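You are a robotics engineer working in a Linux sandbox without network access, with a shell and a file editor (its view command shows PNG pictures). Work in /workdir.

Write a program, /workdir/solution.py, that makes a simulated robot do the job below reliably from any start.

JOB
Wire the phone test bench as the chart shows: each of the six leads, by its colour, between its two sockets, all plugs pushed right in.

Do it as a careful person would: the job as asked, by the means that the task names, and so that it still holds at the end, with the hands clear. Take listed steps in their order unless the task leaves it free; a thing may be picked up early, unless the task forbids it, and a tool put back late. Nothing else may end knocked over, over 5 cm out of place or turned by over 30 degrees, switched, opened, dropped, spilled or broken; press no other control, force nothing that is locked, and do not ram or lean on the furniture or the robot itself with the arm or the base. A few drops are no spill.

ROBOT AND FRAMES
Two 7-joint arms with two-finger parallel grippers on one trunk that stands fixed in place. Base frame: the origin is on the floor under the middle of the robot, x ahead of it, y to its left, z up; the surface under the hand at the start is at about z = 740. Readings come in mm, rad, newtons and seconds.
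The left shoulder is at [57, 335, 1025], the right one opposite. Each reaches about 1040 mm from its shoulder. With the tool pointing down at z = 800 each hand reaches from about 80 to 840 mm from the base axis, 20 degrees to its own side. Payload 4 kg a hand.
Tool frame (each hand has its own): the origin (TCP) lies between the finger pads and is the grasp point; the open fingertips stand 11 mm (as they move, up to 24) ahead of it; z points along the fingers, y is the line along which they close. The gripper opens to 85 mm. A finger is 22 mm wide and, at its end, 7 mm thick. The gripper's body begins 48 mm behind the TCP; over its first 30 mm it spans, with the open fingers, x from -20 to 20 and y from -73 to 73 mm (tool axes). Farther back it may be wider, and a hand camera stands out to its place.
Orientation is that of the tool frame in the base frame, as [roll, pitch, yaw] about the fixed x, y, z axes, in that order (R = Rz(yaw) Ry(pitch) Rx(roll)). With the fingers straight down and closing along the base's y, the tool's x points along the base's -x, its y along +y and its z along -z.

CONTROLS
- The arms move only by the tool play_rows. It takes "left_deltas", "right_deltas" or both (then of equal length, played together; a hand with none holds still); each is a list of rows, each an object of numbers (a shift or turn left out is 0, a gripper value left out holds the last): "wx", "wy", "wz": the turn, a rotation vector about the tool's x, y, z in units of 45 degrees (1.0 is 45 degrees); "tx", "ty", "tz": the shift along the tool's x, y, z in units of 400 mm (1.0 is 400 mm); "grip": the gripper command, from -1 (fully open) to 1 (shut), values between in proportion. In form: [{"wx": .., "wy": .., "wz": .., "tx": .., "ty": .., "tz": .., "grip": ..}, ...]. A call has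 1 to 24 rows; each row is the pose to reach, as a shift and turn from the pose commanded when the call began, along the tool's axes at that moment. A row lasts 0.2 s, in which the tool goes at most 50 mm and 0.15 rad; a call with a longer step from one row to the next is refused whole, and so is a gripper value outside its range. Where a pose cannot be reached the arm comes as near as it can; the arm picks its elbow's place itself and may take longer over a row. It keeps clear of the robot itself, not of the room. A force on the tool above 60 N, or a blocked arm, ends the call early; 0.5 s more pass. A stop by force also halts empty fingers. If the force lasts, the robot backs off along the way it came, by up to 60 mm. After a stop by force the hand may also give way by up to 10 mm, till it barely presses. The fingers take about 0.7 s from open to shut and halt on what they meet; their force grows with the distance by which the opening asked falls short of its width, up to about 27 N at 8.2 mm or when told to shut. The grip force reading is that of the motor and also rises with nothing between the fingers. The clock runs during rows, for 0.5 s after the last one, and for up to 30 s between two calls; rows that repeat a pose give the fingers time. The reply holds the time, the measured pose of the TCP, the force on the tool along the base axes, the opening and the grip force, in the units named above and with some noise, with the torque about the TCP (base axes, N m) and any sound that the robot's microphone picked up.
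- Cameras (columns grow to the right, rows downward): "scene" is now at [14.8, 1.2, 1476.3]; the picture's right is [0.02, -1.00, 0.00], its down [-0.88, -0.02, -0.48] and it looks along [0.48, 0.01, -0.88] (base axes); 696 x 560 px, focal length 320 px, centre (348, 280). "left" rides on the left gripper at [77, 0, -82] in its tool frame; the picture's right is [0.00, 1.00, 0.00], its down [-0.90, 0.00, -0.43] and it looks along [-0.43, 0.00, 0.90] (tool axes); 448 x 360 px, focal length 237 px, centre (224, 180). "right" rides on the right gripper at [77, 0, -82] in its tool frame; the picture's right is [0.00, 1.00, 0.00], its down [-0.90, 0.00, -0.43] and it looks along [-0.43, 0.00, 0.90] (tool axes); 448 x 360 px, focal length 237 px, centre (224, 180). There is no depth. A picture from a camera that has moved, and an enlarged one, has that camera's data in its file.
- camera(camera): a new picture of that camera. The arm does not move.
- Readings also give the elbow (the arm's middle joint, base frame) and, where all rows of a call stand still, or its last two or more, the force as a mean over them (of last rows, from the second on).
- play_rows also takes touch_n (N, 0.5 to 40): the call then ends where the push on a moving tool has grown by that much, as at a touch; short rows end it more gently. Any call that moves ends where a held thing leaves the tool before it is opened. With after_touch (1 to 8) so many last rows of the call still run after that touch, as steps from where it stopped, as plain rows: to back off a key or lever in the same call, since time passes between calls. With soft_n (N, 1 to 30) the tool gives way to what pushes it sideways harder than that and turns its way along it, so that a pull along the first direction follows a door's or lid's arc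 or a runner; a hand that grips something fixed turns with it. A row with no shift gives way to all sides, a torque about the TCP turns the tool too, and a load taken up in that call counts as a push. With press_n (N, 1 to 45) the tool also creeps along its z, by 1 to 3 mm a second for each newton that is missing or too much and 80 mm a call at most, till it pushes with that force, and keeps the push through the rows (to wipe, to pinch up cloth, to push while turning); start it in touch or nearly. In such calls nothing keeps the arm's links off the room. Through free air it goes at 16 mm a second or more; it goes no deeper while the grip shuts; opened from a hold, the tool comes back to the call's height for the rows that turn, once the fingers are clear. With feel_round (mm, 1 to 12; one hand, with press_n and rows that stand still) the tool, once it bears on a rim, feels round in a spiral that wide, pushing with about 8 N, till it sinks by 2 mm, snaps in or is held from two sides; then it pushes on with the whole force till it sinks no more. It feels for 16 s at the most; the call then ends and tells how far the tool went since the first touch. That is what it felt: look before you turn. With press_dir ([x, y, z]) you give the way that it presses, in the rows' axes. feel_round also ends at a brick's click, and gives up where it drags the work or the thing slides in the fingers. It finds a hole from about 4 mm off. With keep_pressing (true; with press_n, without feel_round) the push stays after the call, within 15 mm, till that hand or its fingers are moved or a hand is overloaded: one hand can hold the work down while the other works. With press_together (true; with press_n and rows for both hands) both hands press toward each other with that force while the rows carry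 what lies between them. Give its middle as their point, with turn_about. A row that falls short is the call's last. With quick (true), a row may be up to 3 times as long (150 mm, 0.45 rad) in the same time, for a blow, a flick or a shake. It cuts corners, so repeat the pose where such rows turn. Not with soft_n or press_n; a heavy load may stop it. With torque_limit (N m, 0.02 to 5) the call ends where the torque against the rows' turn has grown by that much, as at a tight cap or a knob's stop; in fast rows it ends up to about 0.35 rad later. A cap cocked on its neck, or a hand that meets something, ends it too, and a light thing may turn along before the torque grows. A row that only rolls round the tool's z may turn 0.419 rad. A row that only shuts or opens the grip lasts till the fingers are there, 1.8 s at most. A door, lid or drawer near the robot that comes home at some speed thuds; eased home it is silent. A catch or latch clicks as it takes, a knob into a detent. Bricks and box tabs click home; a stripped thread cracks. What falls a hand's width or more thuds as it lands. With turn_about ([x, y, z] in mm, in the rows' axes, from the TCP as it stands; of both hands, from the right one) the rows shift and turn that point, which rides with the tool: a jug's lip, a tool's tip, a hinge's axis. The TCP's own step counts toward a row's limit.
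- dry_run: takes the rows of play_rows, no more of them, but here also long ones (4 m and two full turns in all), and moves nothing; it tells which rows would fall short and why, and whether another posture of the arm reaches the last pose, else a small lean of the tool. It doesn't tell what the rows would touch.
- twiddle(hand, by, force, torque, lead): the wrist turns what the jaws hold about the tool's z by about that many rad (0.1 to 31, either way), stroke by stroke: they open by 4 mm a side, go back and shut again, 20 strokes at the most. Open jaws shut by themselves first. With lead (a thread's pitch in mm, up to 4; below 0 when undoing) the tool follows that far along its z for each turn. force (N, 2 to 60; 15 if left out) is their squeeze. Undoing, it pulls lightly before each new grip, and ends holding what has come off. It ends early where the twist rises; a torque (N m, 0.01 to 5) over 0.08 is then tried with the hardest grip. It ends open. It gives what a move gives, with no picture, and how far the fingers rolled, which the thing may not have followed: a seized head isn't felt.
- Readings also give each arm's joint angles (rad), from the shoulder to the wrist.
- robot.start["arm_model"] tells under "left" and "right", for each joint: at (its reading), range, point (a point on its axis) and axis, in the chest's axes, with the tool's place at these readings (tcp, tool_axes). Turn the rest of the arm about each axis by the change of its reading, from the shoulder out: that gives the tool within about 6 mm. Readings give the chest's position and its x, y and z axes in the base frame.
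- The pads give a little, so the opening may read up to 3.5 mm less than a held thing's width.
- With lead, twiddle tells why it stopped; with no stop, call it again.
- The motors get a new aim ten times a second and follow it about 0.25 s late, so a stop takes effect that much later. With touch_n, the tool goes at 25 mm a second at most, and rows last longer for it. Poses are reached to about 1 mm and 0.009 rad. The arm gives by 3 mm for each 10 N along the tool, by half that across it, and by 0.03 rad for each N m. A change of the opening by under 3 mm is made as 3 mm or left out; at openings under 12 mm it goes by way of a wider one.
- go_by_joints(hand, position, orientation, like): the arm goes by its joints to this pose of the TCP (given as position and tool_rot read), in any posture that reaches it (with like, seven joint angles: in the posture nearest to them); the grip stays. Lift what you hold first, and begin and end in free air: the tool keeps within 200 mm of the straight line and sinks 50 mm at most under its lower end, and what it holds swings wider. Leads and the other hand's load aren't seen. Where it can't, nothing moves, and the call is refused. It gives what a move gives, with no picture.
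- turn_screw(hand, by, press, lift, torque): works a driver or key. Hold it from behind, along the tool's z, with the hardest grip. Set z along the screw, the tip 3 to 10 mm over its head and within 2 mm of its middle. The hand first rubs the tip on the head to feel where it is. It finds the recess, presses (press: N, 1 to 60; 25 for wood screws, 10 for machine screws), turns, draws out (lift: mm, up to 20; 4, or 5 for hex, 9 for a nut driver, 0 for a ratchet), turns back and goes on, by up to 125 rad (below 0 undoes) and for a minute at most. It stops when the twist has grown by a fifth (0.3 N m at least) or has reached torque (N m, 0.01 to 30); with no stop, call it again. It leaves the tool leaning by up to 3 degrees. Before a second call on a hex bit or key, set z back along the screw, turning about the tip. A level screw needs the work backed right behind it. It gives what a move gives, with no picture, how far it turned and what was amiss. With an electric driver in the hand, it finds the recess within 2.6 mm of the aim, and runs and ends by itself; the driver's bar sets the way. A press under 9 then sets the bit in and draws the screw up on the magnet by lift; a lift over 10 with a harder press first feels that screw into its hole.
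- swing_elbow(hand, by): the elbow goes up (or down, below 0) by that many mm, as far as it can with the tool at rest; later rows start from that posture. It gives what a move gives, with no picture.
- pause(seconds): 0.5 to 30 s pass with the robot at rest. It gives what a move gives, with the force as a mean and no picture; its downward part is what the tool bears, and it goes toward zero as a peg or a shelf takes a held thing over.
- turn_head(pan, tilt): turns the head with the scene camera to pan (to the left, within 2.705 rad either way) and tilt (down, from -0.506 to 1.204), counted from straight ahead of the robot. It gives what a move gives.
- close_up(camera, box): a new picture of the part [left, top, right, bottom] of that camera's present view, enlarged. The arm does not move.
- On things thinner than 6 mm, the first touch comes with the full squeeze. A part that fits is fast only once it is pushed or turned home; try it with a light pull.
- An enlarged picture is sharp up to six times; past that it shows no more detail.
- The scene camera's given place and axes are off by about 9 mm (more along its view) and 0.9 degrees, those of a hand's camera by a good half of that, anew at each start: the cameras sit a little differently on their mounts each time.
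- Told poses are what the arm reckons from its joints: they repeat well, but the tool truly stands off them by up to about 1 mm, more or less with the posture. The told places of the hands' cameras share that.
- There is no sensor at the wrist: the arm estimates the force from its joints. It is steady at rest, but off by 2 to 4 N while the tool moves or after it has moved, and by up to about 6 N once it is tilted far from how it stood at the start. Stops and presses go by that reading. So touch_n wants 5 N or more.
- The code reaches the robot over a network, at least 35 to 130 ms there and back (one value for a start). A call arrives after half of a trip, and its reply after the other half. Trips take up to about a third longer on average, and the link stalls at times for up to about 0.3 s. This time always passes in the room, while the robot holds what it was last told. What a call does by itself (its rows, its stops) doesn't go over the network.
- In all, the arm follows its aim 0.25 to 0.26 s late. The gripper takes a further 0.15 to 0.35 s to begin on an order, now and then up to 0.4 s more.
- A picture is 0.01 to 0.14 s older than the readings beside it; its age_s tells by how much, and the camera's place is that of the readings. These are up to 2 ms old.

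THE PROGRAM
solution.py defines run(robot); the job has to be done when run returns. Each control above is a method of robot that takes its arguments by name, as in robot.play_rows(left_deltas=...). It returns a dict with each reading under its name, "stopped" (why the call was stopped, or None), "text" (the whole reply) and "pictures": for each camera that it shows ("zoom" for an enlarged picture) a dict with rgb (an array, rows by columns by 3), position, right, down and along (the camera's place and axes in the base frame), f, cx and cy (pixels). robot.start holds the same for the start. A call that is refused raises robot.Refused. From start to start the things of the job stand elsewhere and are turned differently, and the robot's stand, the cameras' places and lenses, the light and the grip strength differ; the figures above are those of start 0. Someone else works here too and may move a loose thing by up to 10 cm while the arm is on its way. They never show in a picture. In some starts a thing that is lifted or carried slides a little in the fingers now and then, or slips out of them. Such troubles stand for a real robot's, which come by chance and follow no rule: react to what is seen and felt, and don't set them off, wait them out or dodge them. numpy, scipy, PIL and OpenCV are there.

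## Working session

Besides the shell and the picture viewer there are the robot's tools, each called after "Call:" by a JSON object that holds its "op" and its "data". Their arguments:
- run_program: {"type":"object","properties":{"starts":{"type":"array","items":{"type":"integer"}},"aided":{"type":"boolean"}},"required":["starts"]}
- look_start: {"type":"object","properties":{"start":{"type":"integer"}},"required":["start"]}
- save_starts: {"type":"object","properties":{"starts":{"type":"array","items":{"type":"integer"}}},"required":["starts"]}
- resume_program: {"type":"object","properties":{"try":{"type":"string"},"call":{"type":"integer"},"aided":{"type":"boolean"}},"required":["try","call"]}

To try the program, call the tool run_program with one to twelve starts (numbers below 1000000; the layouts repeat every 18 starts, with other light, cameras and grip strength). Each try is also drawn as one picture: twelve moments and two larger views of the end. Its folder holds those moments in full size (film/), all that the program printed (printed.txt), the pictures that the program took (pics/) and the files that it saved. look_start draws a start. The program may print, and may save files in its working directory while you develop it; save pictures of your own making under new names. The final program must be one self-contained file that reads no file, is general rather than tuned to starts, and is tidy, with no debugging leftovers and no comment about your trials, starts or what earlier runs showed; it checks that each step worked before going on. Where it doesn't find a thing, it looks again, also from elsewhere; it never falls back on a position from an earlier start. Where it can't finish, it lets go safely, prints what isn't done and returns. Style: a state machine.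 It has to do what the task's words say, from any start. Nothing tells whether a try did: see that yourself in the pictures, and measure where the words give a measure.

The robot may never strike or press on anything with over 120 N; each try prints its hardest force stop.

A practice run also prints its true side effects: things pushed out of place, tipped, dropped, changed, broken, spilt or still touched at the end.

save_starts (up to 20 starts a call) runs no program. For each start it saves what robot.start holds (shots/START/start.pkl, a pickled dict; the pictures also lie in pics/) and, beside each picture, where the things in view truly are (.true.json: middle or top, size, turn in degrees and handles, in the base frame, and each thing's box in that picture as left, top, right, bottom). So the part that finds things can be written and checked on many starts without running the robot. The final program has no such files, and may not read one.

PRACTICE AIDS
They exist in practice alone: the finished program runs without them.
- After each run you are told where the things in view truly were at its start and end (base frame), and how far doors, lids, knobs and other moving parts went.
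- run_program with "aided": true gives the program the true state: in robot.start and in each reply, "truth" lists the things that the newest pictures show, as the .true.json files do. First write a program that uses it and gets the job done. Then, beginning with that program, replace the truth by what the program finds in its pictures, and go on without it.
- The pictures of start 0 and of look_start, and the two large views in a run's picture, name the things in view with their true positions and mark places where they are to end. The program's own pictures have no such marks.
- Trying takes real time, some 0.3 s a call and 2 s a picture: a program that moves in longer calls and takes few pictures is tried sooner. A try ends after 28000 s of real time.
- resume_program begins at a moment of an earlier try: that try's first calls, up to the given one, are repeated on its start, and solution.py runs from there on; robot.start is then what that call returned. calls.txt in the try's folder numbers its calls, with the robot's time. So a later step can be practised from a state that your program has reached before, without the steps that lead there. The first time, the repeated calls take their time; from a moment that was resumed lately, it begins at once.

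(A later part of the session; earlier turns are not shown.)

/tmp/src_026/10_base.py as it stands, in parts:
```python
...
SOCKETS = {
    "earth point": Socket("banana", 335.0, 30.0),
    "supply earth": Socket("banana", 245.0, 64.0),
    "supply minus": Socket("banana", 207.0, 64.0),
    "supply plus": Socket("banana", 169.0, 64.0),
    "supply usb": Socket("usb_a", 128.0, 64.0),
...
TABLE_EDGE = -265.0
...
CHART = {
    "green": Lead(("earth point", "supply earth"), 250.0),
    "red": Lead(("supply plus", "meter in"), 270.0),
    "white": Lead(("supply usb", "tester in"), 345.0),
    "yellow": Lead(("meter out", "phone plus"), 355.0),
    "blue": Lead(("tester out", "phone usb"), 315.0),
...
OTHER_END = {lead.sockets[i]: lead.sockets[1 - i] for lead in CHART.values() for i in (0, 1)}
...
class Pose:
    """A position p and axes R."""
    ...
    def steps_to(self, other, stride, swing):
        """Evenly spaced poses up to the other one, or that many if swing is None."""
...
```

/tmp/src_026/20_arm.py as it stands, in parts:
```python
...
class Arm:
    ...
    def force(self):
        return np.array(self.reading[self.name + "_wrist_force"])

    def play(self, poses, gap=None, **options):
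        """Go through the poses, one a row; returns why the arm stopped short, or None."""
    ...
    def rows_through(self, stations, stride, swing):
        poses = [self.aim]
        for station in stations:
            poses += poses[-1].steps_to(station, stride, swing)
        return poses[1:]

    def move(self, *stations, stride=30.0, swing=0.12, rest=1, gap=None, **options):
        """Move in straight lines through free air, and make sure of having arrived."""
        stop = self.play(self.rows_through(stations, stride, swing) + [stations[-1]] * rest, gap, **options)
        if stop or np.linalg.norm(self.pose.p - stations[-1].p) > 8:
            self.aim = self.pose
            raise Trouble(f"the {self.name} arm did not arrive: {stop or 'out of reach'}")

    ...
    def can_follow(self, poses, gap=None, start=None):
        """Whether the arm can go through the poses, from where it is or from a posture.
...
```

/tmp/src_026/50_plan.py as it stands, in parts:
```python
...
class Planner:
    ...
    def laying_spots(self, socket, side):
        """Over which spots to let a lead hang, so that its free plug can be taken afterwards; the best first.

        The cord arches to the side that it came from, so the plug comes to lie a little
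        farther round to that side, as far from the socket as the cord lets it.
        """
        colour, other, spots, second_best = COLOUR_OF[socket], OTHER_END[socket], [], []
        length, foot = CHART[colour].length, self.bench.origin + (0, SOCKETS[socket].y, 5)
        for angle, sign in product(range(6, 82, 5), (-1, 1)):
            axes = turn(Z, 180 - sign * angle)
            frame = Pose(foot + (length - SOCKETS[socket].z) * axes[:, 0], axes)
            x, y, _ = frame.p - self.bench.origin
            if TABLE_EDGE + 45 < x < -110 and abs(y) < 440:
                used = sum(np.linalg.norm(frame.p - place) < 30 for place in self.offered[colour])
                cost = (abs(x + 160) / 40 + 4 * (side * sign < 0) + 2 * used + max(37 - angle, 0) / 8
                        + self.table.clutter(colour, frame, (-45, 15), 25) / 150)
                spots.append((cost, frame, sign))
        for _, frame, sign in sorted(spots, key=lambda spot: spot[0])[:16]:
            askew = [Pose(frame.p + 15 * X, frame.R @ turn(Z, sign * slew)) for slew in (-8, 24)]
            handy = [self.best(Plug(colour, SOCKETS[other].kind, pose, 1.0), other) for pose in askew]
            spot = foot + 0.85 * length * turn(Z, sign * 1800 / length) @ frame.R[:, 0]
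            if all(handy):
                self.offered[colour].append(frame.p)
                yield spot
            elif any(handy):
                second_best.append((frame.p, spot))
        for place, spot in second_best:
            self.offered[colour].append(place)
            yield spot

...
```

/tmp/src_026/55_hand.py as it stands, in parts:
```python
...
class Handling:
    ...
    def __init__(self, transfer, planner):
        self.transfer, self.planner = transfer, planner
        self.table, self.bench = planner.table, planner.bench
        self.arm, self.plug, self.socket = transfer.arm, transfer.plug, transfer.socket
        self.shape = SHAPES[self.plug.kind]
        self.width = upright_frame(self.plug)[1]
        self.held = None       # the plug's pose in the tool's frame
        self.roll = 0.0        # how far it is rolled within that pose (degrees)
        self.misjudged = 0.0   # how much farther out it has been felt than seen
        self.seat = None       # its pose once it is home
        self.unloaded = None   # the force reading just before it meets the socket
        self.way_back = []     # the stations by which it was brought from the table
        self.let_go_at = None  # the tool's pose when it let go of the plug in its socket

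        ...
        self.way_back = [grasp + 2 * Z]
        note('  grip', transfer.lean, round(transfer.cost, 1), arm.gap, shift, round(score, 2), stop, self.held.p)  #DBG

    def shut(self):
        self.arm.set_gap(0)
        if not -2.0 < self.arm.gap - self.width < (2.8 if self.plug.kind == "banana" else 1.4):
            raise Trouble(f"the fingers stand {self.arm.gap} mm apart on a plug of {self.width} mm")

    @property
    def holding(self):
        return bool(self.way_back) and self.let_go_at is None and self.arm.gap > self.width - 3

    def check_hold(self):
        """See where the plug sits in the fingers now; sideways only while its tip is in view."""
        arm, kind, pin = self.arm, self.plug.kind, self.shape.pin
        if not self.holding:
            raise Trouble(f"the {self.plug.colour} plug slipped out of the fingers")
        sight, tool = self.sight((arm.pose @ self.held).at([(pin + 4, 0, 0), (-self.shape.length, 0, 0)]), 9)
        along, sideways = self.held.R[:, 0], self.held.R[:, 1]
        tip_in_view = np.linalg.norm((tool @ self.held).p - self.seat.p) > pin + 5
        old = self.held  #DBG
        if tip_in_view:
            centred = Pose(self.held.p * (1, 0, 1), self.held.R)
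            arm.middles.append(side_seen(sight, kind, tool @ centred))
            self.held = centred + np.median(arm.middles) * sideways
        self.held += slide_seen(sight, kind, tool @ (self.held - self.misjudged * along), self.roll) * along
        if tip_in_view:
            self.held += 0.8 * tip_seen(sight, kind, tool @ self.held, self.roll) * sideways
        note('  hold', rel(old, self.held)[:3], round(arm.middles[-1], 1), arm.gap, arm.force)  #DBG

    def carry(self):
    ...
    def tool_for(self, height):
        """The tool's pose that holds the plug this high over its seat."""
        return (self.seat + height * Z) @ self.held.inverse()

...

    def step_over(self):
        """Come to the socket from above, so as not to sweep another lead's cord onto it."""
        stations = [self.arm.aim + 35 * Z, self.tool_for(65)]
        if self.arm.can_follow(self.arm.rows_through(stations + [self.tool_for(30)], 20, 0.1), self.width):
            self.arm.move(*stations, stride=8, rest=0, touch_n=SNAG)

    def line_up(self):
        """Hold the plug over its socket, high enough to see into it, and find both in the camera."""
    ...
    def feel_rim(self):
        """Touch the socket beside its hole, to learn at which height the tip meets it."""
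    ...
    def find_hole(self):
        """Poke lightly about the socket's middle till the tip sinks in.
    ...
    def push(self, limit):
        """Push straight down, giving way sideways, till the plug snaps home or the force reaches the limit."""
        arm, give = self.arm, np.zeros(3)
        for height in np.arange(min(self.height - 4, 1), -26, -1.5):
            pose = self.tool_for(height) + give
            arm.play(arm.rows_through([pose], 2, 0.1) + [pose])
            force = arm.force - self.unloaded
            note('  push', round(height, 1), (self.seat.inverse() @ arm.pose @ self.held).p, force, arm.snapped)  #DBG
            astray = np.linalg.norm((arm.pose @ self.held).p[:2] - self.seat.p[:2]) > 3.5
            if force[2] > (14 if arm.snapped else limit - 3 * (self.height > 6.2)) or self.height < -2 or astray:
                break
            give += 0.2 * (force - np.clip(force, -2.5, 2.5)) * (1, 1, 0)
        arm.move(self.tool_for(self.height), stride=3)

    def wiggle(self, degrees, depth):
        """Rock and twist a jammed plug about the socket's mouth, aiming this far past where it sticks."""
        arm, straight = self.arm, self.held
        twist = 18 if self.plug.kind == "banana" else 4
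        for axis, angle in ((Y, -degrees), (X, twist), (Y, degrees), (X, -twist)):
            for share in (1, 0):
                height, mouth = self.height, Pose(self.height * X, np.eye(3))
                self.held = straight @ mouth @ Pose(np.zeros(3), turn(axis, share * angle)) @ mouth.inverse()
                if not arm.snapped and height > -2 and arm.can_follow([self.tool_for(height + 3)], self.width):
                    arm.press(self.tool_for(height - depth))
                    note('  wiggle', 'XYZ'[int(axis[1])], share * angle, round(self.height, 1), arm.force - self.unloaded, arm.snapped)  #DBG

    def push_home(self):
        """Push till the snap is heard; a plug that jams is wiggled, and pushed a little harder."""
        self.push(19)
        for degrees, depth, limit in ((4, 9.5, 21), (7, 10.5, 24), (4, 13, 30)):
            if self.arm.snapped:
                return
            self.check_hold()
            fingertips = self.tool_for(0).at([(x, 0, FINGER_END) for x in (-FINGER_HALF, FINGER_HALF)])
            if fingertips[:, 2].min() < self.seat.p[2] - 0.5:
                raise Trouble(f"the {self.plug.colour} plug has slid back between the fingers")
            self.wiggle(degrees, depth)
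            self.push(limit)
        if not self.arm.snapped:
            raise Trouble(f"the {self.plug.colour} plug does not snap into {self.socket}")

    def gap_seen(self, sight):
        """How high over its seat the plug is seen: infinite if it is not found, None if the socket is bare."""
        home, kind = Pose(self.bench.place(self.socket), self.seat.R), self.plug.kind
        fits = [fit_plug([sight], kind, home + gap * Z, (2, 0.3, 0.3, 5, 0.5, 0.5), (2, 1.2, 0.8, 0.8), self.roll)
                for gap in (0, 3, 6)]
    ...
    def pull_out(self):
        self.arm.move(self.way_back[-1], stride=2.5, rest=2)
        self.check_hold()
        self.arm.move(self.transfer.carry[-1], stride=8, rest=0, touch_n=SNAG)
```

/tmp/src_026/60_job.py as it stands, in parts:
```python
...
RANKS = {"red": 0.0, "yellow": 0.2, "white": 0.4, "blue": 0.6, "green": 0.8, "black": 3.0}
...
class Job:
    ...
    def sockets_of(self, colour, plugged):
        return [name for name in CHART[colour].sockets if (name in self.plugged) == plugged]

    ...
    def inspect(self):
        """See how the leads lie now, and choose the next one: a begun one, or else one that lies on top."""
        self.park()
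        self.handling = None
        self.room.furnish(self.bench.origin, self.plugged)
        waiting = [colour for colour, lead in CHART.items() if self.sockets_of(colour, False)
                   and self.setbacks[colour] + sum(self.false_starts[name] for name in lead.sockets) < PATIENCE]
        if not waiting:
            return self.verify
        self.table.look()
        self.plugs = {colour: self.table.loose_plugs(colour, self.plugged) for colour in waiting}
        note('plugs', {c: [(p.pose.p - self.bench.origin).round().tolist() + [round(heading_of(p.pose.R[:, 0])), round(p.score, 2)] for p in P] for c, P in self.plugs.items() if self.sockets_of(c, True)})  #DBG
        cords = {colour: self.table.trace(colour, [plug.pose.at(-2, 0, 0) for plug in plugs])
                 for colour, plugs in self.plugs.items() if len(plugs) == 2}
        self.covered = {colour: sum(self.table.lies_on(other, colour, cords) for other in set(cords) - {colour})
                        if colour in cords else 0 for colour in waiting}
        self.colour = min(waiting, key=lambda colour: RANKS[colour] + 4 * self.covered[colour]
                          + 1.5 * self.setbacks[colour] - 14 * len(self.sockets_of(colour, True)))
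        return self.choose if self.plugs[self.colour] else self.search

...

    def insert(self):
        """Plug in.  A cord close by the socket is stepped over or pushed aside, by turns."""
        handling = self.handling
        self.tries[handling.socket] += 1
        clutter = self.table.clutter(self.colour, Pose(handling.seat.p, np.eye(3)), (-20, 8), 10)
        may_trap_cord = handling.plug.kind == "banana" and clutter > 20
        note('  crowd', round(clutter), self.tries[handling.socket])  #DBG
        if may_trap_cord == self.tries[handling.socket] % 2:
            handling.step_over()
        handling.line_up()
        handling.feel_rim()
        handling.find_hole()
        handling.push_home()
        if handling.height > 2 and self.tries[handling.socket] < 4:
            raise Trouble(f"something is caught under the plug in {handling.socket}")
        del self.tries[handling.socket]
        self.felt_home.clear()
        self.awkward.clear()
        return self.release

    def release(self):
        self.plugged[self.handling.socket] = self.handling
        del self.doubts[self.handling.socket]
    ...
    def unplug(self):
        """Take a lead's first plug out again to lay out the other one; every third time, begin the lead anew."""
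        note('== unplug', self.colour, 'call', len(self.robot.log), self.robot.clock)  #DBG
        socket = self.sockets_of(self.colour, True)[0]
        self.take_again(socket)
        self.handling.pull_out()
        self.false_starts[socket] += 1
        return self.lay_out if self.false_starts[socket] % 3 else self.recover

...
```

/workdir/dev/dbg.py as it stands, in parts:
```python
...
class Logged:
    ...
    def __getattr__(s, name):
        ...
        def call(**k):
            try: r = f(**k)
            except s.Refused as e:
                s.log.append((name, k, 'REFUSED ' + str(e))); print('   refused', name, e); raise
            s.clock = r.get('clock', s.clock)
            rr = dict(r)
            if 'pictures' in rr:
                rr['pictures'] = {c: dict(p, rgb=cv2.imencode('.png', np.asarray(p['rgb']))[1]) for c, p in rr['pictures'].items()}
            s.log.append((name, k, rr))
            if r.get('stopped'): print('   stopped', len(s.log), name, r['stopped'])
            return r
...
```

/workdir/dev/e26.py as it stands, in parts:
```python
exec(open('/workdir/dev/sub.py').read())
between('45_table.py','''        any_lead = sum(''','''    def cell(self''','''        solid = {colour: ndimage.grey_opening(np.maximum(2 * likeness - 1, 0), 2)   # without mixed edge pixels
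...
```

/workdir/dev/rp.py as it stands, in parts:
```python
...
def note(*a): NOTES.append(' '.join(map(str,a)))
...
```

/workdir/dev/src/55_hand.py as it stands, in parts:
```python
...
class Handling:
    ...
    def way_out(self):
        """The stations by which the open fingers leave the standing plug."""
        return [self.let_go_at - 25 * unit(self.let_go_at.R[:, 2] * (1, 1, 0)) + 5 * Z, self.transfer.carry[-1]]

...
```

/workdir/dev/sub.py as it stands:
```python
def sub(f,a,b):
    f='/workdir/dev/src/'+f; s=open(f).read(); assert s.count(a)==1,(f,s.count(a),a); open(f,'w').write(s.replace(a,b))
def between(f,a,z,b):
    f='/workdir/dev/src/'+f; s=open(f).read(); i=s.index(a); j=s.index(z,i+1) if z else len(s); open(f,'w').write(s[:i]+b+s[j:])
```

```bash
cd /workdir/dev; cat > /tmp/e1.py <<'E'
exec(open('/workdir/dev/sub.py').read())
H='src/55_hand.py'; J='src/60_job.py'; P='src/50_plan.py'
sub(H,'''        self.way_back = []     # the stations''','''        self.sprang = 0.0      # how far it came up again after the last push
        self.way_back = []     # the stations''')
sub(H,'''    def step_over(self):''','''    @property
    def home(self):
        return self.arm.snapped and self.height < 0.7

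    def arch_cord(self):
        """Lift the plug high and bring it down again, so that its cord stands in an arch and does not sag."""
        arm, front = self.arm, self.arm.aim
        for rise in (90, 65):
            if arm.can_follow(front.steps_to(front + rise * Z, 5, None), self.width):
                note('  arch', rise)  #DBG
                arm.play(arm.rows_through([front + rise * Z], 8, 0.1) + [front + rise * Z] * 3, touch_n=7)
                arm.move(front, stride=8, rest=0)
                return

    def step_over(self):''')
sub(H,'''            if force[2] > (14 if arm.snapped else limit''','''            if force[2] > (14 if self.home else limit''')
sub(H,'''        arm.move(self.tool_for(self.height), stride=3)

''','''        pressed = self.height
        arm.move(self.tool_for(pressed), stride=3)
        self.sprang = self.height - pressed
        note('  eased', round(self.height, 2), round(self.sprang, 2))  #DBG

''')
sub(H,"if not arm.snapped and height > -2 and","if not self.home and height > -2 and")
sub(H,'''            if self.arm.snapped:
                return
            self.check_hold()''','''            if self.arm.snapped:
                break
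            self.check_hold()''')
sub(H,'''does not snap into {self.socket}")
''','''does not snap into {self.socket}")
        if not self.home:
            note('  short')  #DBG
            self.wiggle(4, 9.5)
            self.push(19)
''')
between(J,'    def insert(self):','        del self.tries[handling.socket]','''    def insert(self):
        """Plug in.  A cord close by the socket is stepped over or pushed aside, by turns."""
        handling, socket = self.handling, self.handling.socket
        self.tries[socket] += 1
        low, high = sorted(SOCKETS[name].y for name in CHART[self.colour].sockets)
        if OTHER_END[socket] in self.plugged and any(low < spanned.y < high and spanned.kind == "banana"
                                                     for name, spanned in SOCKETS.items() if name not in self.plugged):
            handling.arch_cord()
        clutter = self.table.clutter(self.colour, Pose(handling.seat.p, np.eye(3)), (-20, 8), 10)
        may_trap_cord = handling.plug.kind == "banana" and clutter > 20
        note('  crowd', round(clutter), self.tries[socket])  #DBG
        if may_trap_cord == self.tries[socket] % 2:
            handling.step_over()
        handling.line_up()
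        handling.feel_rim()
        handling.find_hole()
        handling.push_home()
        if (handling.height > 2 or handling.sprang > 0.8) and self.tries[socket] < 4:   # something is caught under it
            note('  caught', len(self.robot.log))  #DBG
            handling.pull_out()
            return self.insert
''')
sub(J,"        del self.tries[handling.socket]\n","        del self.tries[socket]\n")
sub(J,'''        self.colour = min(waiting, key=lambda colour: RANKS[colour] + 4 * self.covered[colour]
                          + 1.5 * self.setbacks[colour] - 14 * len(self.sockets_of(colour, True)))
''','''        self.colour = min(waiting, key=lambda colour: RANKS[colour] + 4 * self.covered[colour]
                          + self.setbacks[colour] ** 0.5 - 14 * len(self.sockets_of(colour, True)))
''')
sub(J,'''        return self.lay_out if self.false_starts[socket] % 3 else self.recover''','''        return self.recover if self.plugs[self.colour] and self.false_starts[socket] % 3 == 0 else self.lay_out''')
sub(P,'''            if TABLE_EDGE + 45 < x < -110 and abs(y) < 440:''','''            if TABLE_EDGE + max(45, length / 8) < x < -110 and abs(y) < 440:''')
E
cat sub.py; python3 /tmp/e1.py; grep -n "def insert" -A32 src/60_job.py
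```

```text
def sub(f,a,b):
    f='/workdir/dev/src/'+f; s=open(f).read(); assert s.count(a)==1,(f,s.count(a),a); open(f,'w').write(s.replace(a,b))
def between(f,a,z,b):
    f='/workdir/dev/src/'+f; s=open(f).read(); i=s.index(a); j=s.index(z,i+1) if z else len(s); open(f,'w').write(s[:i]+b+s[j:])
157:    def insert(self):
158-        """Plug in.  A cord close by the socket is stepped over or pushed aside, by turns."""
159-        handling = self.handling
160-        self.tries[handling.socket] += 1
161-        clutter = self.table.clutter(self.colour, Pose(handling.seat.p, np.eye(3)), (-20, 8), 10)
162-        may_trap_cord = handling.plug.kind == "banana" and clutter > 20
163-        note('  crowd', round(clutter), self.tries[handling.socket])  #DBG
164-        if may_trap_cord == self.tries[handling.socket] % 2:
165-            handling.step_over()
166-        handling.line_up()
167-        handling.feel_rim()
168-        handling.find_hole()
169-        handling.push_home()
170-        if handling.height > 2 and self.tries[handling.socket] < 4:
171-            raise Trouble(f"something is caught under the plug in {handling.socket}")
172-        del self.tries[handling.socket]
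173-        self.felt_home.clear()
174-        self.awkward.clear()
175-        return self.release
176-
177-    def release(self):
178-        self.plugged[self.handling.socket] = self.handling
179-        del self.doubts[self.handling.socket]
180-        self.handling.let_go()
181-        return self.inspect
182-
183-    # ---- putting things right
184-
185-    def tug(self):
186-        """Pinch the cord of a lead whose plugs cannot be taken, and draw it to the open table."""
187-        self.setbacks[self.colour] += 1
188-        for pose in self.planner.pinches(self.colour, self.plugs[self.colour])[:16]:
189-            arm = self.arms[int(pose.p[1] < 0)]Traceback (most recent call last):
  File "/tmp/e1.py", line 3, in <module>
    sub(H,'''        self.way_back = []     # the stations''','''        self.sprang = 0.0      # how far it came up again after the last push
    ~~~^^^^^^^^^^^^^^^^^^^^^^^^^^^^^^^^^^^^^^^^^^^^^^^^^^^^^^^^^^^^^^^^^^^^^^^^^^^^^^^^^^^^^^^^^^^^^^^^^^^^^^^^^^^^^^^^^^^^^^^^^^^^^^^^^^^^^^^
            self.way_back = []     # the stations''')
            ^^^^^^^^^^^^^^^^^^^^^^^^^^^^^^^^^^^^^^^^^
  File "<string>", line 2, in sub
FileNotFoundError: [Errno 2] No such file or directory: '/workdir/dev/src/src/55_hand.py'
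```

```bash
cd /workdir/dev; sed -i "s#'src/#'#g" /tmp/e1.py; python3 /tmp/e1.py && python3 - <<'E'
s=open('/workdir/dev/dbg.py').read()
if 'standing' not in s:
    s=s.replace("""            if r.get('stopped'): print""","""            if name=='camera' and k.get('camera')=='scene' and r.get('truth'):
                try:
                    T=r['truth']; T=T['things'] if isinstance(T,dict) else T
                    note('  standing',len(s.log),[(t['name'][:3],round(t['centre'][1]),t['centre'][2],t.get('foot_top_z')) for t in sorted(T,key=lambda t:-t['centre'][1]) if 'plug' in t['name'] and t['centre'][2]>775])
                except Exception as e: note('  standing?',e,str(r['truth'])[:300])
            if r.get('stopped'): print""")
    open('/workdir/dev/dbg.py','w').write(s)
E
./build.sh; python3 lint.py; rm -rf /tmp/src_027; cp -r src /tmp/src_027; sed -n '/def insert/,/def release/p' src/60_job.py
```

```text
built
once __add__
once __getattr__
once __matmul__
once __sub__
attrs never read set()
long 1166         note('  free', frame.p - self.bench.origin, [round(heading_of(f.R[:, 0])) for f in frames], [bool(self.best(free._replace(pose=f), socket)) for f in frames])  #DBG
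long 1286         note('  fine', pose.p - self.bench.origin, pose.R[2], round(score, 2), 'moved', pose.p - rough.pose.p, 'flat', flat.p[2] - self.bench.origin[2], round(flat_score, 2))  #DBG
long 1527             note('  tilt', round(degrees, 1), round(height, 1), round(self.height, 1), self.arm.force - self.unloaded)  #DBG
long 1556                     note('  wiggle', 'XYZ'[int(axis[1])], share * angle, round(self.height, 1), arm.force - self.unloaded, arm.snapped)  #DBG
long 1584         note('  seated', self.socket, round(pose.p[2] - home.p[2], 1), round(score, 2), round(bare, 2), [(round(float(p.p[2] - home.p[2]), 1), round(s, 2)) for p, s in fits])  #DBG
long 1701         note('plugs', {c: [(p.pose.p - self.bench.origin).round().tolist() + [round(heading_of(p.pose.R[:, 0])), round(p.score, 2)] for p in P] for c, P in self.plugs.items() if self.sockets_of(c, True)})  #DBG
long 1718                 note('  search', arm.name, [(p.pose.p - self.bench.origin).round().tolist() + [round(heading_of(p.pose.R[:, 0])), round(p.score, 2)] for p in self.plugs[self.colour]], len(self.robot.log))  #DBG
long 1739         note('==', best.plug.colour, best.socket, best.arm.name, best.lean, round(best.cost, 1), best.plug.pose.p - self.bench.origin, round(heading_of(best.plug.pose.R[:, 0])), 'floor', round(self.table.floor_beside(best.plug) - self.bench.origin[2], 1), 'call', len(self.robot.log), self.robot.clock)  #DBG
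long 1823                 note('== tug', self.colour, arm.name, pose.p - self.bench.origin, round(heading_of(pose.R[:, 0])), 'call', len(self.robot.log), self.robot.clock)  #DBG
long 1923                 rr['pictures'] = {c: dict(p, rgb=cv2.imencode('.png', np.asarray(p['rgb']))[1]) for c, p in rr['pictures'].items()}
long 1928                     note('  standing',len(s.log),[(t['name'][:3],round(t['centre'][1]),t['centre'][2],t.get('foot_top_z')) for t in sorted(T,key=lambda t:-t['centre'][1]) if 'plug' in t['name'] and t['centre'][2]>775])
long 1944         job=Job(robot); job.run(job.survey); note('END',len(job.plugged),robot.clock,round(_time.time()-robot.t0),'cpu',round(_time.process_time()))
long 1947         robot.save(origin=job.bench.origin,error=job.cameras.error,yaw=job.bench.yaw,offsets=job.bench.offsets,gain=job.cameras.gain)
    def insert(self):
        """Plug in.  A cord close by the socket is stepped over or pushed aside, by turns."""
        handling, socket = self.handling, self.handling.socket
        self.tries[socket] += 1
        low, high = sorted(SOCKETS[name].y for name in CHART[self.colour].sockets)
        if OTHER_END[socket] in self.plugged and any(low < spanned.y < high and spanned.kind == "banana"
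                                                     for name, spanned in SOCKETS.items() if name not in self.plugged):
            handling.arch_cord()
        clutter = self.table.clutter(self.colour, Pose(handling.seat.p, np.eye(3)), (-20, 8), 10)
        may_trap_cord = handling.plug.kind == "banana" and clutter > 20
        note('  crowd', round(clutter), self.tries[socket])  #DBG
        if may_trap_cord == self.tries[socket] % 2:
            handling.step_over()
        handling.line_up()
        handling.feel_rim()
        handling.find_hole()
        handling.push_home()
        if (handling.height > 2 or handling.sprang > 0.8) and self.tries[socket] < 4:   # something is caught under it
            note('  caught', len(self.robot.log))  #DBG
            handling.pull_out()
            return self.insert
        del self.tries[socket]
        self.felt_home.clear()
        self.awkward.clear()
        return self.release

    def release(self):
```

Call:
{"op": "run_program", "data": {"starts": [73,80,67,55,58,69,70,72,74,43,68,77], "aided": true}}

```text
start 73: the program ran to its end; ended at 1433 s after 729 calls; force stops 0; side effects: none; picture: runs/027_start73/film.png
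truly, at the start (base frame, mm): black lead middle [306.0, -31.0, 742.0]; black plug middle [286.0, 288.0, 745.0], turned 3.0 degrees; black plug middle [322.0, -350.0, 745.0], turned -177.0 degrees; green lead middle [345.0, 117.0, 743.0]; green plug middle [344.0, 266.0, 745.0], turned 0.0 degrees; green plug middle [344.0, -33.0, 745.0], turned 180.0 degrees; white lead middle [460.0, -323.0, 742.0]; white plug middle [454.0, -131.0, 744.0], turned 1.0 degrees; white plug middle [463.0, -515.0, 744.0], turned -179.0 degrees; red lead middle [438.0, 175.0, 743.0]; red plug middle [414.0, 332.0, 745.0], turned 8.0 degrees; red plug middle [461.0, 17.0, 745.0], turned -172.0 degrees; blue lead middle [385.0, -309.0, 742.0]; blue plug middle [381.0, -133.0, 744.0], turned 1.0 degrees; blue plug middle [386.0, -485.0, 744.0], turned -179.0 degrees; yellow lead middle [430.0, -91.0, 742.0]
truly, at the end (base frame, mm): black lead middle [497.0, -126.0, 800.0]; black plug middle [510.0, 107.0, 815.0], turned 90.0 degrees; black plug middle [510.0, -365.0, 785.0], turned 115.0 degrees; green lead middle [521.0, 213.0, 871.0]; green plug middle [510.0, 235.0, 781.0], turned 114.0 degrees; green plug middle [510.0, 145.0, 815.0], turned 115.0 degrees; white lead middle [507.0, -73.0, 819.0]; white plug middle [510.0, 28.0, 817.0], turned 90.0 degrees; white plug middle [510.0, -194.0, 785.0], turned -90.0 degrees; red lead middle [541.0, 10.0, 869.0]; red plug middle [510.0, 69.0, 815.0], turned 90.0 degrees; red plug middle [510.0, -61.0, 797.0], turned 178.0 degrees; blue lead middle [543.0, -338.0, 814.0]; blue plug middle [510.0, -236.0, 785.0], turned 91.0 degrees; blue plug middle [510.0, -419.0, 788.0], turned 91.0 degrees; yellow lead middle [551.0, -201.0, 827.0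]

start 80: the program ran to its end; ended at 1609 s after 985 calls; force stops 0; side effects: none; picture: runs/027_start80/film.png
truly, at the start (base frame, mm): black lead middle [342.0, -43.0, 742.0]; black plug middle [368.0, 275.0, 745.0], turned -5.0 degrees; black plug middle [312.0, -361.0, 745.0], turned 175.0 degrees; green lead middle [321.0, 272.0, 743.0]; green plug middle [309.0, 421.0, 745.0], turned 4.0 degrees; green plug middle [331.0, 122.0, 745.0], turned -176.0 degrees; white lead middle [383.0, -177.0, 743.0]; white plug middle [360.0, 13.0, 744.0], turned 7.0 degrees; white plug middle [423.0, -364.0, 744.0], turned -159.0 degrees; red lead middle [404.0, 289.0, 743.0]; red plug middle [428.0, 446.0, 745.0], turned -9.0 degrees; red plug middle [378.0, 132.0, 745.0], turned 171.0 degrees; blue lead middle [396.0, -258.0, 742.0]; blue plug middle [392.0, -85.0, 744.0], turned 13.0 degrees; blue plug middle [391.0, -432.0, 744.0], turned -177.0 degrees; yellow lead middle [417.0, -25.0, 742.0]
truly, at the end (base frame, mm): black lead middle [501.0, -28.0, 806.0]; black plug middle [510.0, 207.0, 815.0], turned 90.0 degrees; black plug middle [510.0, -265.0, 785.0], turned 45.0 degrees; green lead middle [527.0, 310.0, 871.0]; green plug middle [510.0, 335.0, 781.0], turned 40.0 degrees; green plug middle [510.0, 245.0, 815.0], turned 90.0 degrees; white lead middle [518.0, 15.0, 829.0]; white plug middle [510.0, 128.0, 817.0], turned 90.0 degrees; white plug middle [510.0, -94.0, 785.0], turned 91.0 degrees; red lead middle [510.0, 110.0, 821.0]; red plug middle [510.0, 169.0, 815.0], turned 89.0 degrees; red plug middle [510.0, 39.0, 797.0], turned 91.0 degrees; blue lead middle [525.0, -253.0, 847.0]; blue plug middle [510.0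, -136.0, 785.0], turned 90.0 degrees; blue plug middle [511.0, -319.0, 789.0], turned 90.0 degrees; yellow lead middle [546.0, -103.0, 870.0]

start 67: the program ran to its end; ended at 1295 s after 735 calls; force stops 0; side effects: none; picture: runs/027_start67/film.png
truly, at the start (base frame, mm): black lead middle [512.0, -23.0, 742.0]; black plug middle [526.0, 296.0, 745.0], turned -3.0 degrees; black plug middle [494.0, -342.0, 745.0], turned 177.0 degrees; green lead middle [543.0, 223.0, 743.0]; green plug middle [554.0, 372.0, 745.0], turned -4.0 degrees; green plug middle [531.0, 74.0, 745.0], turned 176.0 degrees; white lead middle [532.0, -230.0, 742.0]; white plug middle [546.0, -38.0, 744.0], turned -4.0 degrees; white plug middle [516.0, -421.0, 744.0], turned 176.0 degrees; red lead middle [636.0, 239.0, 743.0]; red plug middle [655.0, 397.0, 745.0], turned -6.0 degrees; red plug middle [616.0, 80.0, 745.0], turned 177.0 degrees; blue lead middle [591.0, -179.0, 742.0]; blue plug middle [598.0, -2.0, 744.0], turned -2.0 degrees; blue plug middle [582.0, -354.0, 744.0], turned 178.0 degrees; yellow lead middle [632.0, 17.0, 744.0]
truly, at the end (base frame, mm): black lead middle [701.0, -28.0, 808.0]; black plug middle [710.0, 207.0, 815.0], turned 90.0 degrees; black plug middle [710.0, -265.0, 785.0], turned 45.0 degrees; green lead middle [725.0, 311.0, 871.0]; green plug middle [710.0, 335.0, 781.0], turned 90.0 degrees; green plug middle [710.0, 245.0, 816.0], turned 90.0 degrees; white lead middle [716.0, 10.0, 822.0]; white plug middle [710.0, 128.0, 817.0], turned 90.0 degrees; white plug middle [710.0, -94.0, 785.0], turned 91.0 degrees; red lead middle [748.0, 110.0, 833.0]; red plug middle [710.0, 169.0, 815.0], turned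 90.0 degrees; red plug middle [710.0, 39.0, 797.0], turned 90.0 degrees; blue lead middle [736.0, -217.0, 856.0]; blue plug middle [710.0, -136.0, 785.0], turned 92.0 degrees; blue plug middle [710.0, -319.0, 788.0], turned 90.0 degrees; yellow lead middle [745.0, -98.0, 868.0]

start 55: the program ran to its end; ended at 1411 s after 702 calls; force stops 0; side effects: none; picture: runs/027_start55/film.png
truly, at the start (base frame, mm): black lead middle [306.0, -31.0, 742.0]; black plug middle [286.0, 288.0, 745.0], turned 3.0 degrees; black plug middle [322.0, -350.0, 745.0], turned -177.0 degrees; green lead middle [345.0, 117.0, 743.0]; green plug middle [344.0, 266.0, 745.0], turned 0.0 degrees; green plug middle [344.0, -33.0, 745.0], turned 180.0 degrees; white lead middle [460.0, -323.0, 742.0]; white plug middle [454.0, -131.0, 744.0], turned 1.0 degrees; white plug middle [463.0, -515.0, 744.0], turned -179.0 degrees; red lead middle [438.0, 175.0, 743.0]; red plug middle [414.0, 332.0, 745.0], turned 8.0 degrees; red plug middle [461.0, 17.0, 745.0], turned -172.0 degrees; blue lead middle [385.0, -309.0, 742.0]; blue plug middle [381.0, -133.0, 744.0], turned 1.0 degrees; blue plug middle [386.0, -485.0, 744.0], turned -179.0 degrees; yellow lead middle [430.0, -91.0, 742.0]
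truly, at the end (base frame, mm): black lead middle [495.0, -121.0, 794.0]; black plug middle [510.0, 107.0, 815.0], turned 90.0 degrees; black plug middle [510.0, -365.0, 785.0], turned 90.0 degrees; green lead middle [520.0, 213.0, 872.0]; green plug middle [510.0, 235.0, 781.0], turned 115.0 degrees; green plug middle [510.0, 145.0, 815.0], turned 115.0 degrees; white lead middle [510.0, -71.0, 818.0]; white plug middle [510.0, 28.0, 817.0], turned 91.0 degrees; white plug middle [510.0, -194.0, 785.0], turned -90.0 degrees; red lead middle [543.0, 11.0, 868.0]; red plug middle [510.0, 69.0, 815.0], turned 90.0 degrees; red plug middle [510.0, -61.0, 797.0], turned 180.0 degrees; blue lead middle [546.0, -335.0, 814.0]; blue plug middle [510.0, -236.0, 785.0], turned 90.0 degrees; blue plug middle [510.0, -419.0, 788.0], turned 90.0 degrees; yellow lead middle [553.0, -201.0, 829.0]

start 58: the program ran to its end; ended at 1123 s after 638 calls; force stops 0; side effects: none; picture: runs/027_start58/film.png
truly, at the start (base frame, mm): black lead middle [367.0, -35.0, 743.0]; black plug middle [354.0, 284.0, 745.0], turned -2.0 degrees; black plug middle [378.0, -355.0, 745.0], turned -178.0 degrees; green lead middle [367.0, 194.0, 743.0]; green plug middle [396.0, 341.0, 745.0], turned -11.0 degrees; green plug middle [337.0, 48.0, 745.0], turned 170.0 degrees; white lead middle [400.0, -238.0, 742.0]; white plug middle [394.0, -46.0, 744.0], turned 1.0 degrees; white plug middle [403.0, -430.0, 744.0], turned -179.0 degrees; red lead middle [485.0, 191.0, 743.0]; red plug middle [521.0, 346.0, 745.0], turned -13.0 degrees; red plug middle [447.0, 36.0, 745.0], turned 167.0 degrees; blue lead middle [473.0, -308.0, 742.0]; blue plug middle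 [436.0, -135.0, 744.0], turned 12.0 degrees; blue plug middle [507.0, -480.0, 744.0], turned -168.0 degrees; yellow lead middle [494.0, -32.0, 742.0]
truly, at the end (base frame, mm): black lead middle [549.0, -127.0, 805.0]; black plug middle [560.0, 107.0, 815.0], turned 90.0 degrees; black plug middle [560.0, -365.0, 786.0], turned 115.0 degrees; green lead middle [577.0, 210.0, 870.0]; green plug middle [560.0, 235.0, 781.0], turned 115.0 degrees; green plug middle [560.0, 145.0, 815.0], turned 90.0 degrees; white lead middle [568.0, -87.0, 828.0]; white plug middle [560.0, 28.0, 817.0], turned 90.0 degrees; white plug middle [560.0, -194.0, 785.0], turned 89.0 degrees; red lead middle [561.0, 10.0, 821.0]; red plug middle [560.0, 69.0, 815.0], turned 90.0 degrees; red plug middle [560.0, -61.0, 797.0], turned 90.0 degrees; blue lead middle [572.0, -337.0, 802.0]; blue plug middle [560.0, -236.0, 785.0], turned 91.0 degrees; blue plug middle [560.0, -419.0, 788.0], turned 89.0 degrees; yellow lead middle [605.0, -203.0, 836.0]

start 69: the program ran to its end; ended at 1034 s after 592 calls; force stops 0; side effects: none; picture: runs/027_start69/film.png
truly, at the start (base frame, mm): black lead middle [340.0, 42.0, 742.0]; black plug middle [331.0, 362.0, 745.0], turned 1.0 degrees; black plug middle [345.0, -277.0, 745.0], turned -179.0 degrees; green lead middle [394.0, 268.0, 743.0]; green plug middle [377.0, 417.0, 745.0], turned 6.0 degrees; green plug middle [410.0, 120.0, 745.0], turned -174.0 degrees; white lead middle [380.0, -150.0, 742.0]; white plug middle [376.0, 42.0, 744.0], turned 1.0 degrees; white plug middle [382.0, -342.0, 744.0], turned -179.0 degrees; red lead middle [462.0, 292.0, 743.0]; red plug middle [462.0, 452.0, 745.0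], turned 0.0 degrees; red plug middle [460.0, 133.0, 745.0], turned 180.0 degrees; blue lead middle [458.0, -184.0, 742.0]; blue plug middle [432.0, -9.0, 744.0], turned 8.0 degrees; blue plug middle [480.0, -359.0, 744.0], turned -172.0 degrees; yellow lead middle [510.0, 128.0, 742.0]
truly, at the end (base frame, mm): black lead middle [550.0, 27.0, 809.0]; black plug middle [560.0, 257.0, 815.0], turned 135.0 degrees; black plug middle [560.0, -215.0, 785.0], turned 90.0 degrees; green lead middle [569.0, 362.0, 873.0]; green plug middle [560.0, 385.0, 781.0], turned 65.0 degrees; green plug middle [560.0, 295.0, 815.0], turned 115.0 degrees; white lead middle [590.0, 72.0, 873.0]; white plug middle [560.0, 178.0, 817.0], turned 89.0 degrees; white plug middle [560.0, -44.0, 785.0], turned 90.0 degrees; red lead middle [594.0, 165.0, 863.0]; red plug middle [560.0, 219.0, 815.0], turned 115.0 degrees; red plug middle [560.0, 89.0, 797.0], turned 90.0 degrees; blue lead middle [572.0, -188.0, 808.0]; blue plug middle [560.0, -86.0, 785.0], turned 90.0 degrees; blue plug middle [560.0, -269.0, 788.0], turned 89.0 degrees; yellow lead middle [605.0, -54.0, 834.0]

start 70: the program ran to its end; ended at 1013 s after 588 calls; force stops 0; side effects: none; picture: runs/027_start70/film.png
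truly, at the start (base frame, mm): black lead middle [344.0, -107.0, 742.0]; black plug middle [346.0, 213.0, 745.0], turned -1.0 degrees; black plug middle [339.0, -426.0, 745.0], turned 179.0 degrees; green lead middle [372.0, 227.0, 743.0]; green plug middle [369.0, 376.0, 745.0], turned 1.0 degrees; green plug middle [374.0, 77.0, 745.0], turned -179.0 degrees; white lead middle [387.0, -249.0, 742.0]; white plug middle [392.0, -57.0, 744.0], turned -2.0 degrees; white plug middle [379.0, -441.0, 744.0], turned 178.0 degrees; red lead middle [457.0, 189.0, 743.0]; red plug middle [491.0, 345.0, 745.0], turned -13.0 degrees; red plug middle [420.0, 34.0, 745.0], turned 167.0 degrees; blue lead middle [481.0, -284.0, 742.0]; blue plug middle [435.0, -113.0, 744.0], turned 15.0 degrees; blue plug middle [524.0, -454.0, 744.0], turned -165.0 degrees; yellow lead middle [481.0, -54.0, 742.0]
truly, at the end (base frame, mm): black lead middle [549.0, -79.0, 807.0]; black plug middle [560.0, 157.0, 815.0], turned 90.0 degrees; black plug middle [560.0, -315.0, 785.0], turned 70.0 degrees; green lead middle [576.0, 260.0, 871.0]; green plug middle [560.0, 285.0, 781.0], turned 65.0 degrees; green plug middle [560.0, 195.0, 815.0], turned 90.0 degrees; white lead middle [571.0, -32.0, 835.0]; white plug middle [560.0, 78.0, 817.0], turned 90.0 degrees; white plug middle [560.0, -144.0, 785.0], turned 90.0 degrees; red lead middle [589.0, 68.0, 866.0]; red plug middle [560.0, 119.0, 815.0], turned 91.0 degrees; red plug middle [560.0, -11.0, 797.0], turned 90.0 degrees; blue lead middle [572.0, -283.0, 805.0]; blue plug middle [560.0, -186.0, 785.0], turned 90.0 degrees; blue plug middle [560.0, -369.0, 788.0], turned 89.0 degrees; yellow lead middle [583.0, -168.0, 881.0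]

start 72: the program ran to its end; ended at 1273 s after 698 calls; force stops 0; side effects: none; picture: runs/027_start72/film.png
truly, at the start (base frame, mm): black lead middle [305.0, 21.0, 742.0]; black plug middle [310.0, 341.0, 745.0], turned -1.0 degrees; black plug middle [296.0, -298.0, 745.0], turned 179.0 degrees; green lead middle [342.0, 235.0, 743.0]; green plug middle [347.0, 384.0, 745.0], turned -2.0 degrees; green plug middle [335.0, 85.0, 745.0], turned 178.0 degrees; white lead middle [365.0, -236.0, 742.0]; white plug middle [355.0, -45.0, 744.0], turned 3.0 degrees; white plug middle [374.0, -428.0, 744.0], turned -177.0 degrees; red lead middle [443.0, 232.0, 744.0]; red plug middle [448.0, 386.0, 745.0], turned -19.0 degrees; red plug middle [484.0, 82.0, 746.0], turned -167.0 degrees; blue lead middle [393.0, -162.0, 742.0]; blue plug middle [390.0, 15.0, 744.0], turned 1.0 degrees; blue plug middle [394.0, -338.0, 744.0], turned -179.0 degrees; yellow lead middle [450.0, 78.0, 742.0]
truly, at the end (base frame, mm): black lead middle [500.0, -27.0, 806.0]; black plug middle [510.0, 207.0, 815.0], turned 89.0 degrees; black plug middle [510.0, -265.0, 785.0], turned 91.0 degrees; green lead middle [518.0, 311.0, 873.0]; green plug middle [510.0, 335.0, 781.0], turned 40.0 degrees; green plug middle [510.0, 245.0, 815.0], turned 115.0 degrees; white lead middle [514.0, 6.0, 840.0]; white plug middle [510.0, 128.0, 817.0], turned 90.0 degrees; white plug middle [511.0, -94.0, 785.0], turned 90.0 degrees; red lead middle [545.0, 110.0, 864.0]; red plug middle [510.0, 169.0, 815.0], turned 115.0 degrees; red plug middle [510.0, 39.0, 797.0], turned -180.0 degrees; blue lead middle [522.0, -237.0, 807.0]; blue plug middle [510.0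, -136.0, 785.0], turned 89.0 degrees; blue plug middle [510.0, -319.0, 788.0], turned 90.0 degrees; yellow lead middle [550.0, -102.0, 835.0]

start 74: the program ran to its end; ended at 1213 s after 684 calls; force stops 0; side effects: none; picture: runs/027_start74/film.png
truly, at the start (base frame, mm): black lead middle [494.0, 32.0, 742.0]; black plug middle [483.0, 352.0, 745.0], turned 2.0 degrees; black plug middle [502.0, -287.0, 745.0], turned -178.0 degrees; green lead middle [579.0, 255.0, 743.0]; green plug middle [580.0, 404.0, 745.0], turned -1.0 degrees; green plug middle [577.0, 105.0, 745.0], turned 179.0 degrees; white lead middle [521.0, -203.0, 742.0]; white plug middle [524.0, -12.0, 744.0], turned -1.0 degrees; white plug middle [514.0, -395.0, 744.0], turned 179.0 degrees; red lead middle [594.0, 172.0, 743.0]; red plug middle [597.0, 331.0, 745.0], turned -1.0 degrees; red plug middle [590.0, 12.0, 745.0], turned 179.0 degrees; blue lead middle [637.0, -240.0, 742.0]; blue plug middle [654.0, -65.0, 744.0], turned -3.0 degrees; blue plug middle [616.0, -414.0, 744.0], turned 174.0 degrees; yellow lead middle [638.0, -89.0, 743.0]
truly, at the end (base frame, mm): black lead middle [700.0, -76.0, 806.0]; black plug middle [710.0, 157.0, 815.0], turned 89.0 degrees; black plug middle [710.0, -315.0, 785.0], turned 90.0 degrees; green lead middle [734.0, 264.0, 862.0]; green plug middle [710.0, 285.0, 781.0], turned 90.0 degrees; green plug middle [710.0, 195.0, 815.0], turned 115.0 degrees; white lead middle [716.0, -36.0, 823.0]; white plug middle [710.0, 78.0, 817.0], turned 90.0 degrees; white plug middle [710.0, -144.0, 785.0], turned 90.0 degrees; red lead middle [742.0, 66.0, 863.0]; red plug middle [710.0, 119.0, 815.0], turned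 116.0 degrees; red plug middle [710.0, -11.0, 797.0], turned 90.0 degrees; blue lead middle [751.0, -274.0, 814.0]; blue plug middle [710.0, -186.0, 785.0], turned 90.0 degrees; blue plug middle [710.0, -369.0, 788.0], turned 89.0 degrees; yellow lead middle [756.0, -165.0, 808.0]

start 43: the program ran to its end; ended at 1208 s after 693 calls; force stops 0; side effects: none; picture: runs/027_start43/film.png
truly, at the start (base frame, mm): black lead middle [380.0, -36.0, 742.0]; black plug middle [377.0, 284.0, 745.0], turned 0.0 degrees; black plug middle [381.0, -355.0, 745.0], turned -180.0 degrees; green lead middle [444.0, 254.0, 743.0]; green plug middle [459.0, 402.0, 745.0], turned -6.0 degrees; green plug middle [428.0, 105.0, 745.0], turned 174.0 degrees; white lead middle [521.0, -215.0, 742.0]; white plug middle [527.0, -24.0, 744.0], turned 5.0 degrees; white plug middle [492.0, -405.0, 744.0], turned 169.0 degrees; red lead middle [541.0, 298.0, 743.0]; red plug middle [573.0, 454.0, 745.0], turned -12.0 degrees; red plug middle [506.0, 142.0, 745.0], turned 168.0 degrees; blue lead middle [470.0, -88.0, 742.0]; blue plug middle [465.0, 89.0, 744.0], turned 1.0 degrees; blue plug middle [473.0, -264.0, 744.0], turned -179.0 degrees; yellow lead middle [567.0, -54.0, 742.0]
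truly, at the end (base frame, mm): black lead middle [599.0, -28.0, 806.0]; black plug middle [610.0, 207.0, 815.0], turned 89.0 degrees; black plug middle [610.0, -265.0, 785.0], turned 45.0 degrees; green lead middle [625.0, 310.0, 872.0]; green plug middle [610.0, 335.0, 781.0], turned 65.0 degrees; green plug middle [610.0, 245.0, 815.0], turned 90.0 degrees; white lead middle [622.0, 18.0, 838.0]; white plug middle [610.0, 128.0, 817.0], turned 90.0 degrees; white plug middle [610.0, -94.0, 785.0], turned 90.0 degrees; red lead middle [640.0, 118.0, 866.0]; red plug middle [610.0, 169.0, 815.0], turned 92.0 degrees; red plug middle [610.0, 39.0, 797.0], turned 90.0 degrees; blue lead middle [629.0, -229.0, 868.0]; blue plug middle [611.0, -135.0, 785.0], turned 90.0 degrees; blue plug middle [611.0, -319.0, 788.0], turned 90.0 degrees; yellow lead middle [653.0, -100.0, 836.0]

start 68: the program ran to its end; ended at 1520 s after 858 calls; force stops 0; side effects: none; picture: runs/027_start68/film.png
truly, at the start (base frame, mm): black lead middle [290.0, 148.0, 742.0]; black plug middle [291.0, 467.0, 745.0], turned -1.0 degrees; black plug middle [284.0, -172.0, 745.0], turned 179.0 degrees; green lead middle [351.0, 350.0, 743.0]; green plug middle [363.0, 499.0, 745.0], turned -5.0 degrees; green plug middle [337.0, 201.0, 745.0], turned 175.0 degrees; white lead middle [468.0, -191.0, 742.0]; white plug middle [463.0, 1.0, 744.0], turned 2.0 degrees; white plug middle [471.0, -383.0, 744.0], turned -179.0 degrees; red lead middle [413.0, 290.0, 743.0]; red plug middle [422.0, 449.0, 745.0], turned -4.0 degrees; red plug middle [402.0, 131.0, 745.0], turned 176.0 degrees; blue lead middle [384.0, -55.0, 742.0]; blue plug middle [334.0, 115.0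, 744.0], turned 16.0 degrees; blue plug middle [431.0, -225.0, 744.0], turned -164.0 degrees; yellow lead middle [442.0, 87.0, 742.0]
truly, at the end (base frame, mm): black lead middle [501.0, 27.0, 809.0]; black plug middle [510.0, 257.0, 815.0], turned 135.0 degrees; black plug middle [510.0, -215.0, 785.0], turned 91.0 degrees; green lead middle [522.0, 361.0, 873.0]; green plug middle [510.0, 385.0, 781.0], turned 65.0 degrees; green plug middle [510.0, 295.0, 815.0], turned 116.0 degrees; white lead middle [520.0, 67.0, 819.0]; white plug middle [510.0, 178.0, 817.0], turned 92.0 degrees; white plug middle [510.0, -44.0, 785.0], turned 90.0 degrees; red lead middle [543.0, 165.0, 865.0]; red plug middle [510.0, 219.0, 815.0], turned 90.0 degrees; red plug middle [510.0, 89.0, 797.0], turned 90.0 degrees; blue lead middle [551.0, -172.0, 809.0]; blue plug middle [510.0, -86.0, 785.0], turned 90.0 degrees; blue plug middle [511.0, -269.0, 788.0], turned 88.0 degrees; yellow lead middle [560.0, -57.0, 818.0]

start 77: the program ran to its end; ended at 2258 s after 1245 calls; force stops 0; side effects: none; picture: runs/027_start77/film.png
truly, at the start (base frame, mm): black lead middle [310.0, -94.0, 742.0]; black plug middle [360.0, 217.0, 746.0], turned -30.0 degrees; black plug middle [296.0, -414.0, 745.0], turned 179.0 degrees; green lead middle [326.0, 225.0, 743.0]; green plug middle [326.0, 375.0, 745.0], turned -1.0 degrees; green plug middle [313.0, 78.0, 749.0], turned 168.0 degrees; white lead middle [348.0, -237.0, 742.0]; white plug middle [338.0, -45.0, 744.0], turned -2.0 degrees; white plug middle [371.0, -427.0, 744.0], turned -172.0 degrees; red lead middle [357.0, 150.0, 743.0]; red plug middle [309.0, 302.0, 746.0], turned 17.0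 degrees; red plug middle [405.0, -3.0, 745.0], turned -163.0 degrees; blue lead middle [454.0, -226.0, 742.0]; blue plug middle [460.0, -49.0, 744.0], turned -2.0 degrees; blue plug middle [445.0, -402.0, 744.0], turned 178.0 degrees; yellow lead middle [420.0, 36.0, 742.0]
truly, at the end (base frame, mm): black lead middle [504.0, -76.0, 809.0]; black plug middle [510.0, 157.0, 815.0], turned 90.0 degrees; black plug middle [510.0, -315.0, 787.0], turned 46.0 degrees; green lead middle [517.0, 260.0, 874.0]; green plug middle [510.0, 285.0, 781.0], turned 41.0 degrees; green plug middle [510.0, 195.0, 815.0], turned 116.0 degrees; white lead middle [552.0, -38.0, 864.0]; white plug middle [510.0, 78.0, 817.0], turned 90.0 degrees; white plug middle [510.0, -144.0, 785.0], turned 90.0 degrees; red lead middle [517.0, 66.0, 828.0]; red plug middle [510.0, 119.0, 815.0], turned 90.0 degrees; red plug middle [510.0, -11.0, 797.0], turned 136.0 degrees; blue lead middle [489.0, -258.0, 771.0]; blue plug middle [401.0, -173.0, 748.0], turned 125.0 degrees; blue plug middle [510.0, -369.0, 788.0], turned 90.0 degrees; yellow lead middle [562.0, -156.0, 843.0]
```

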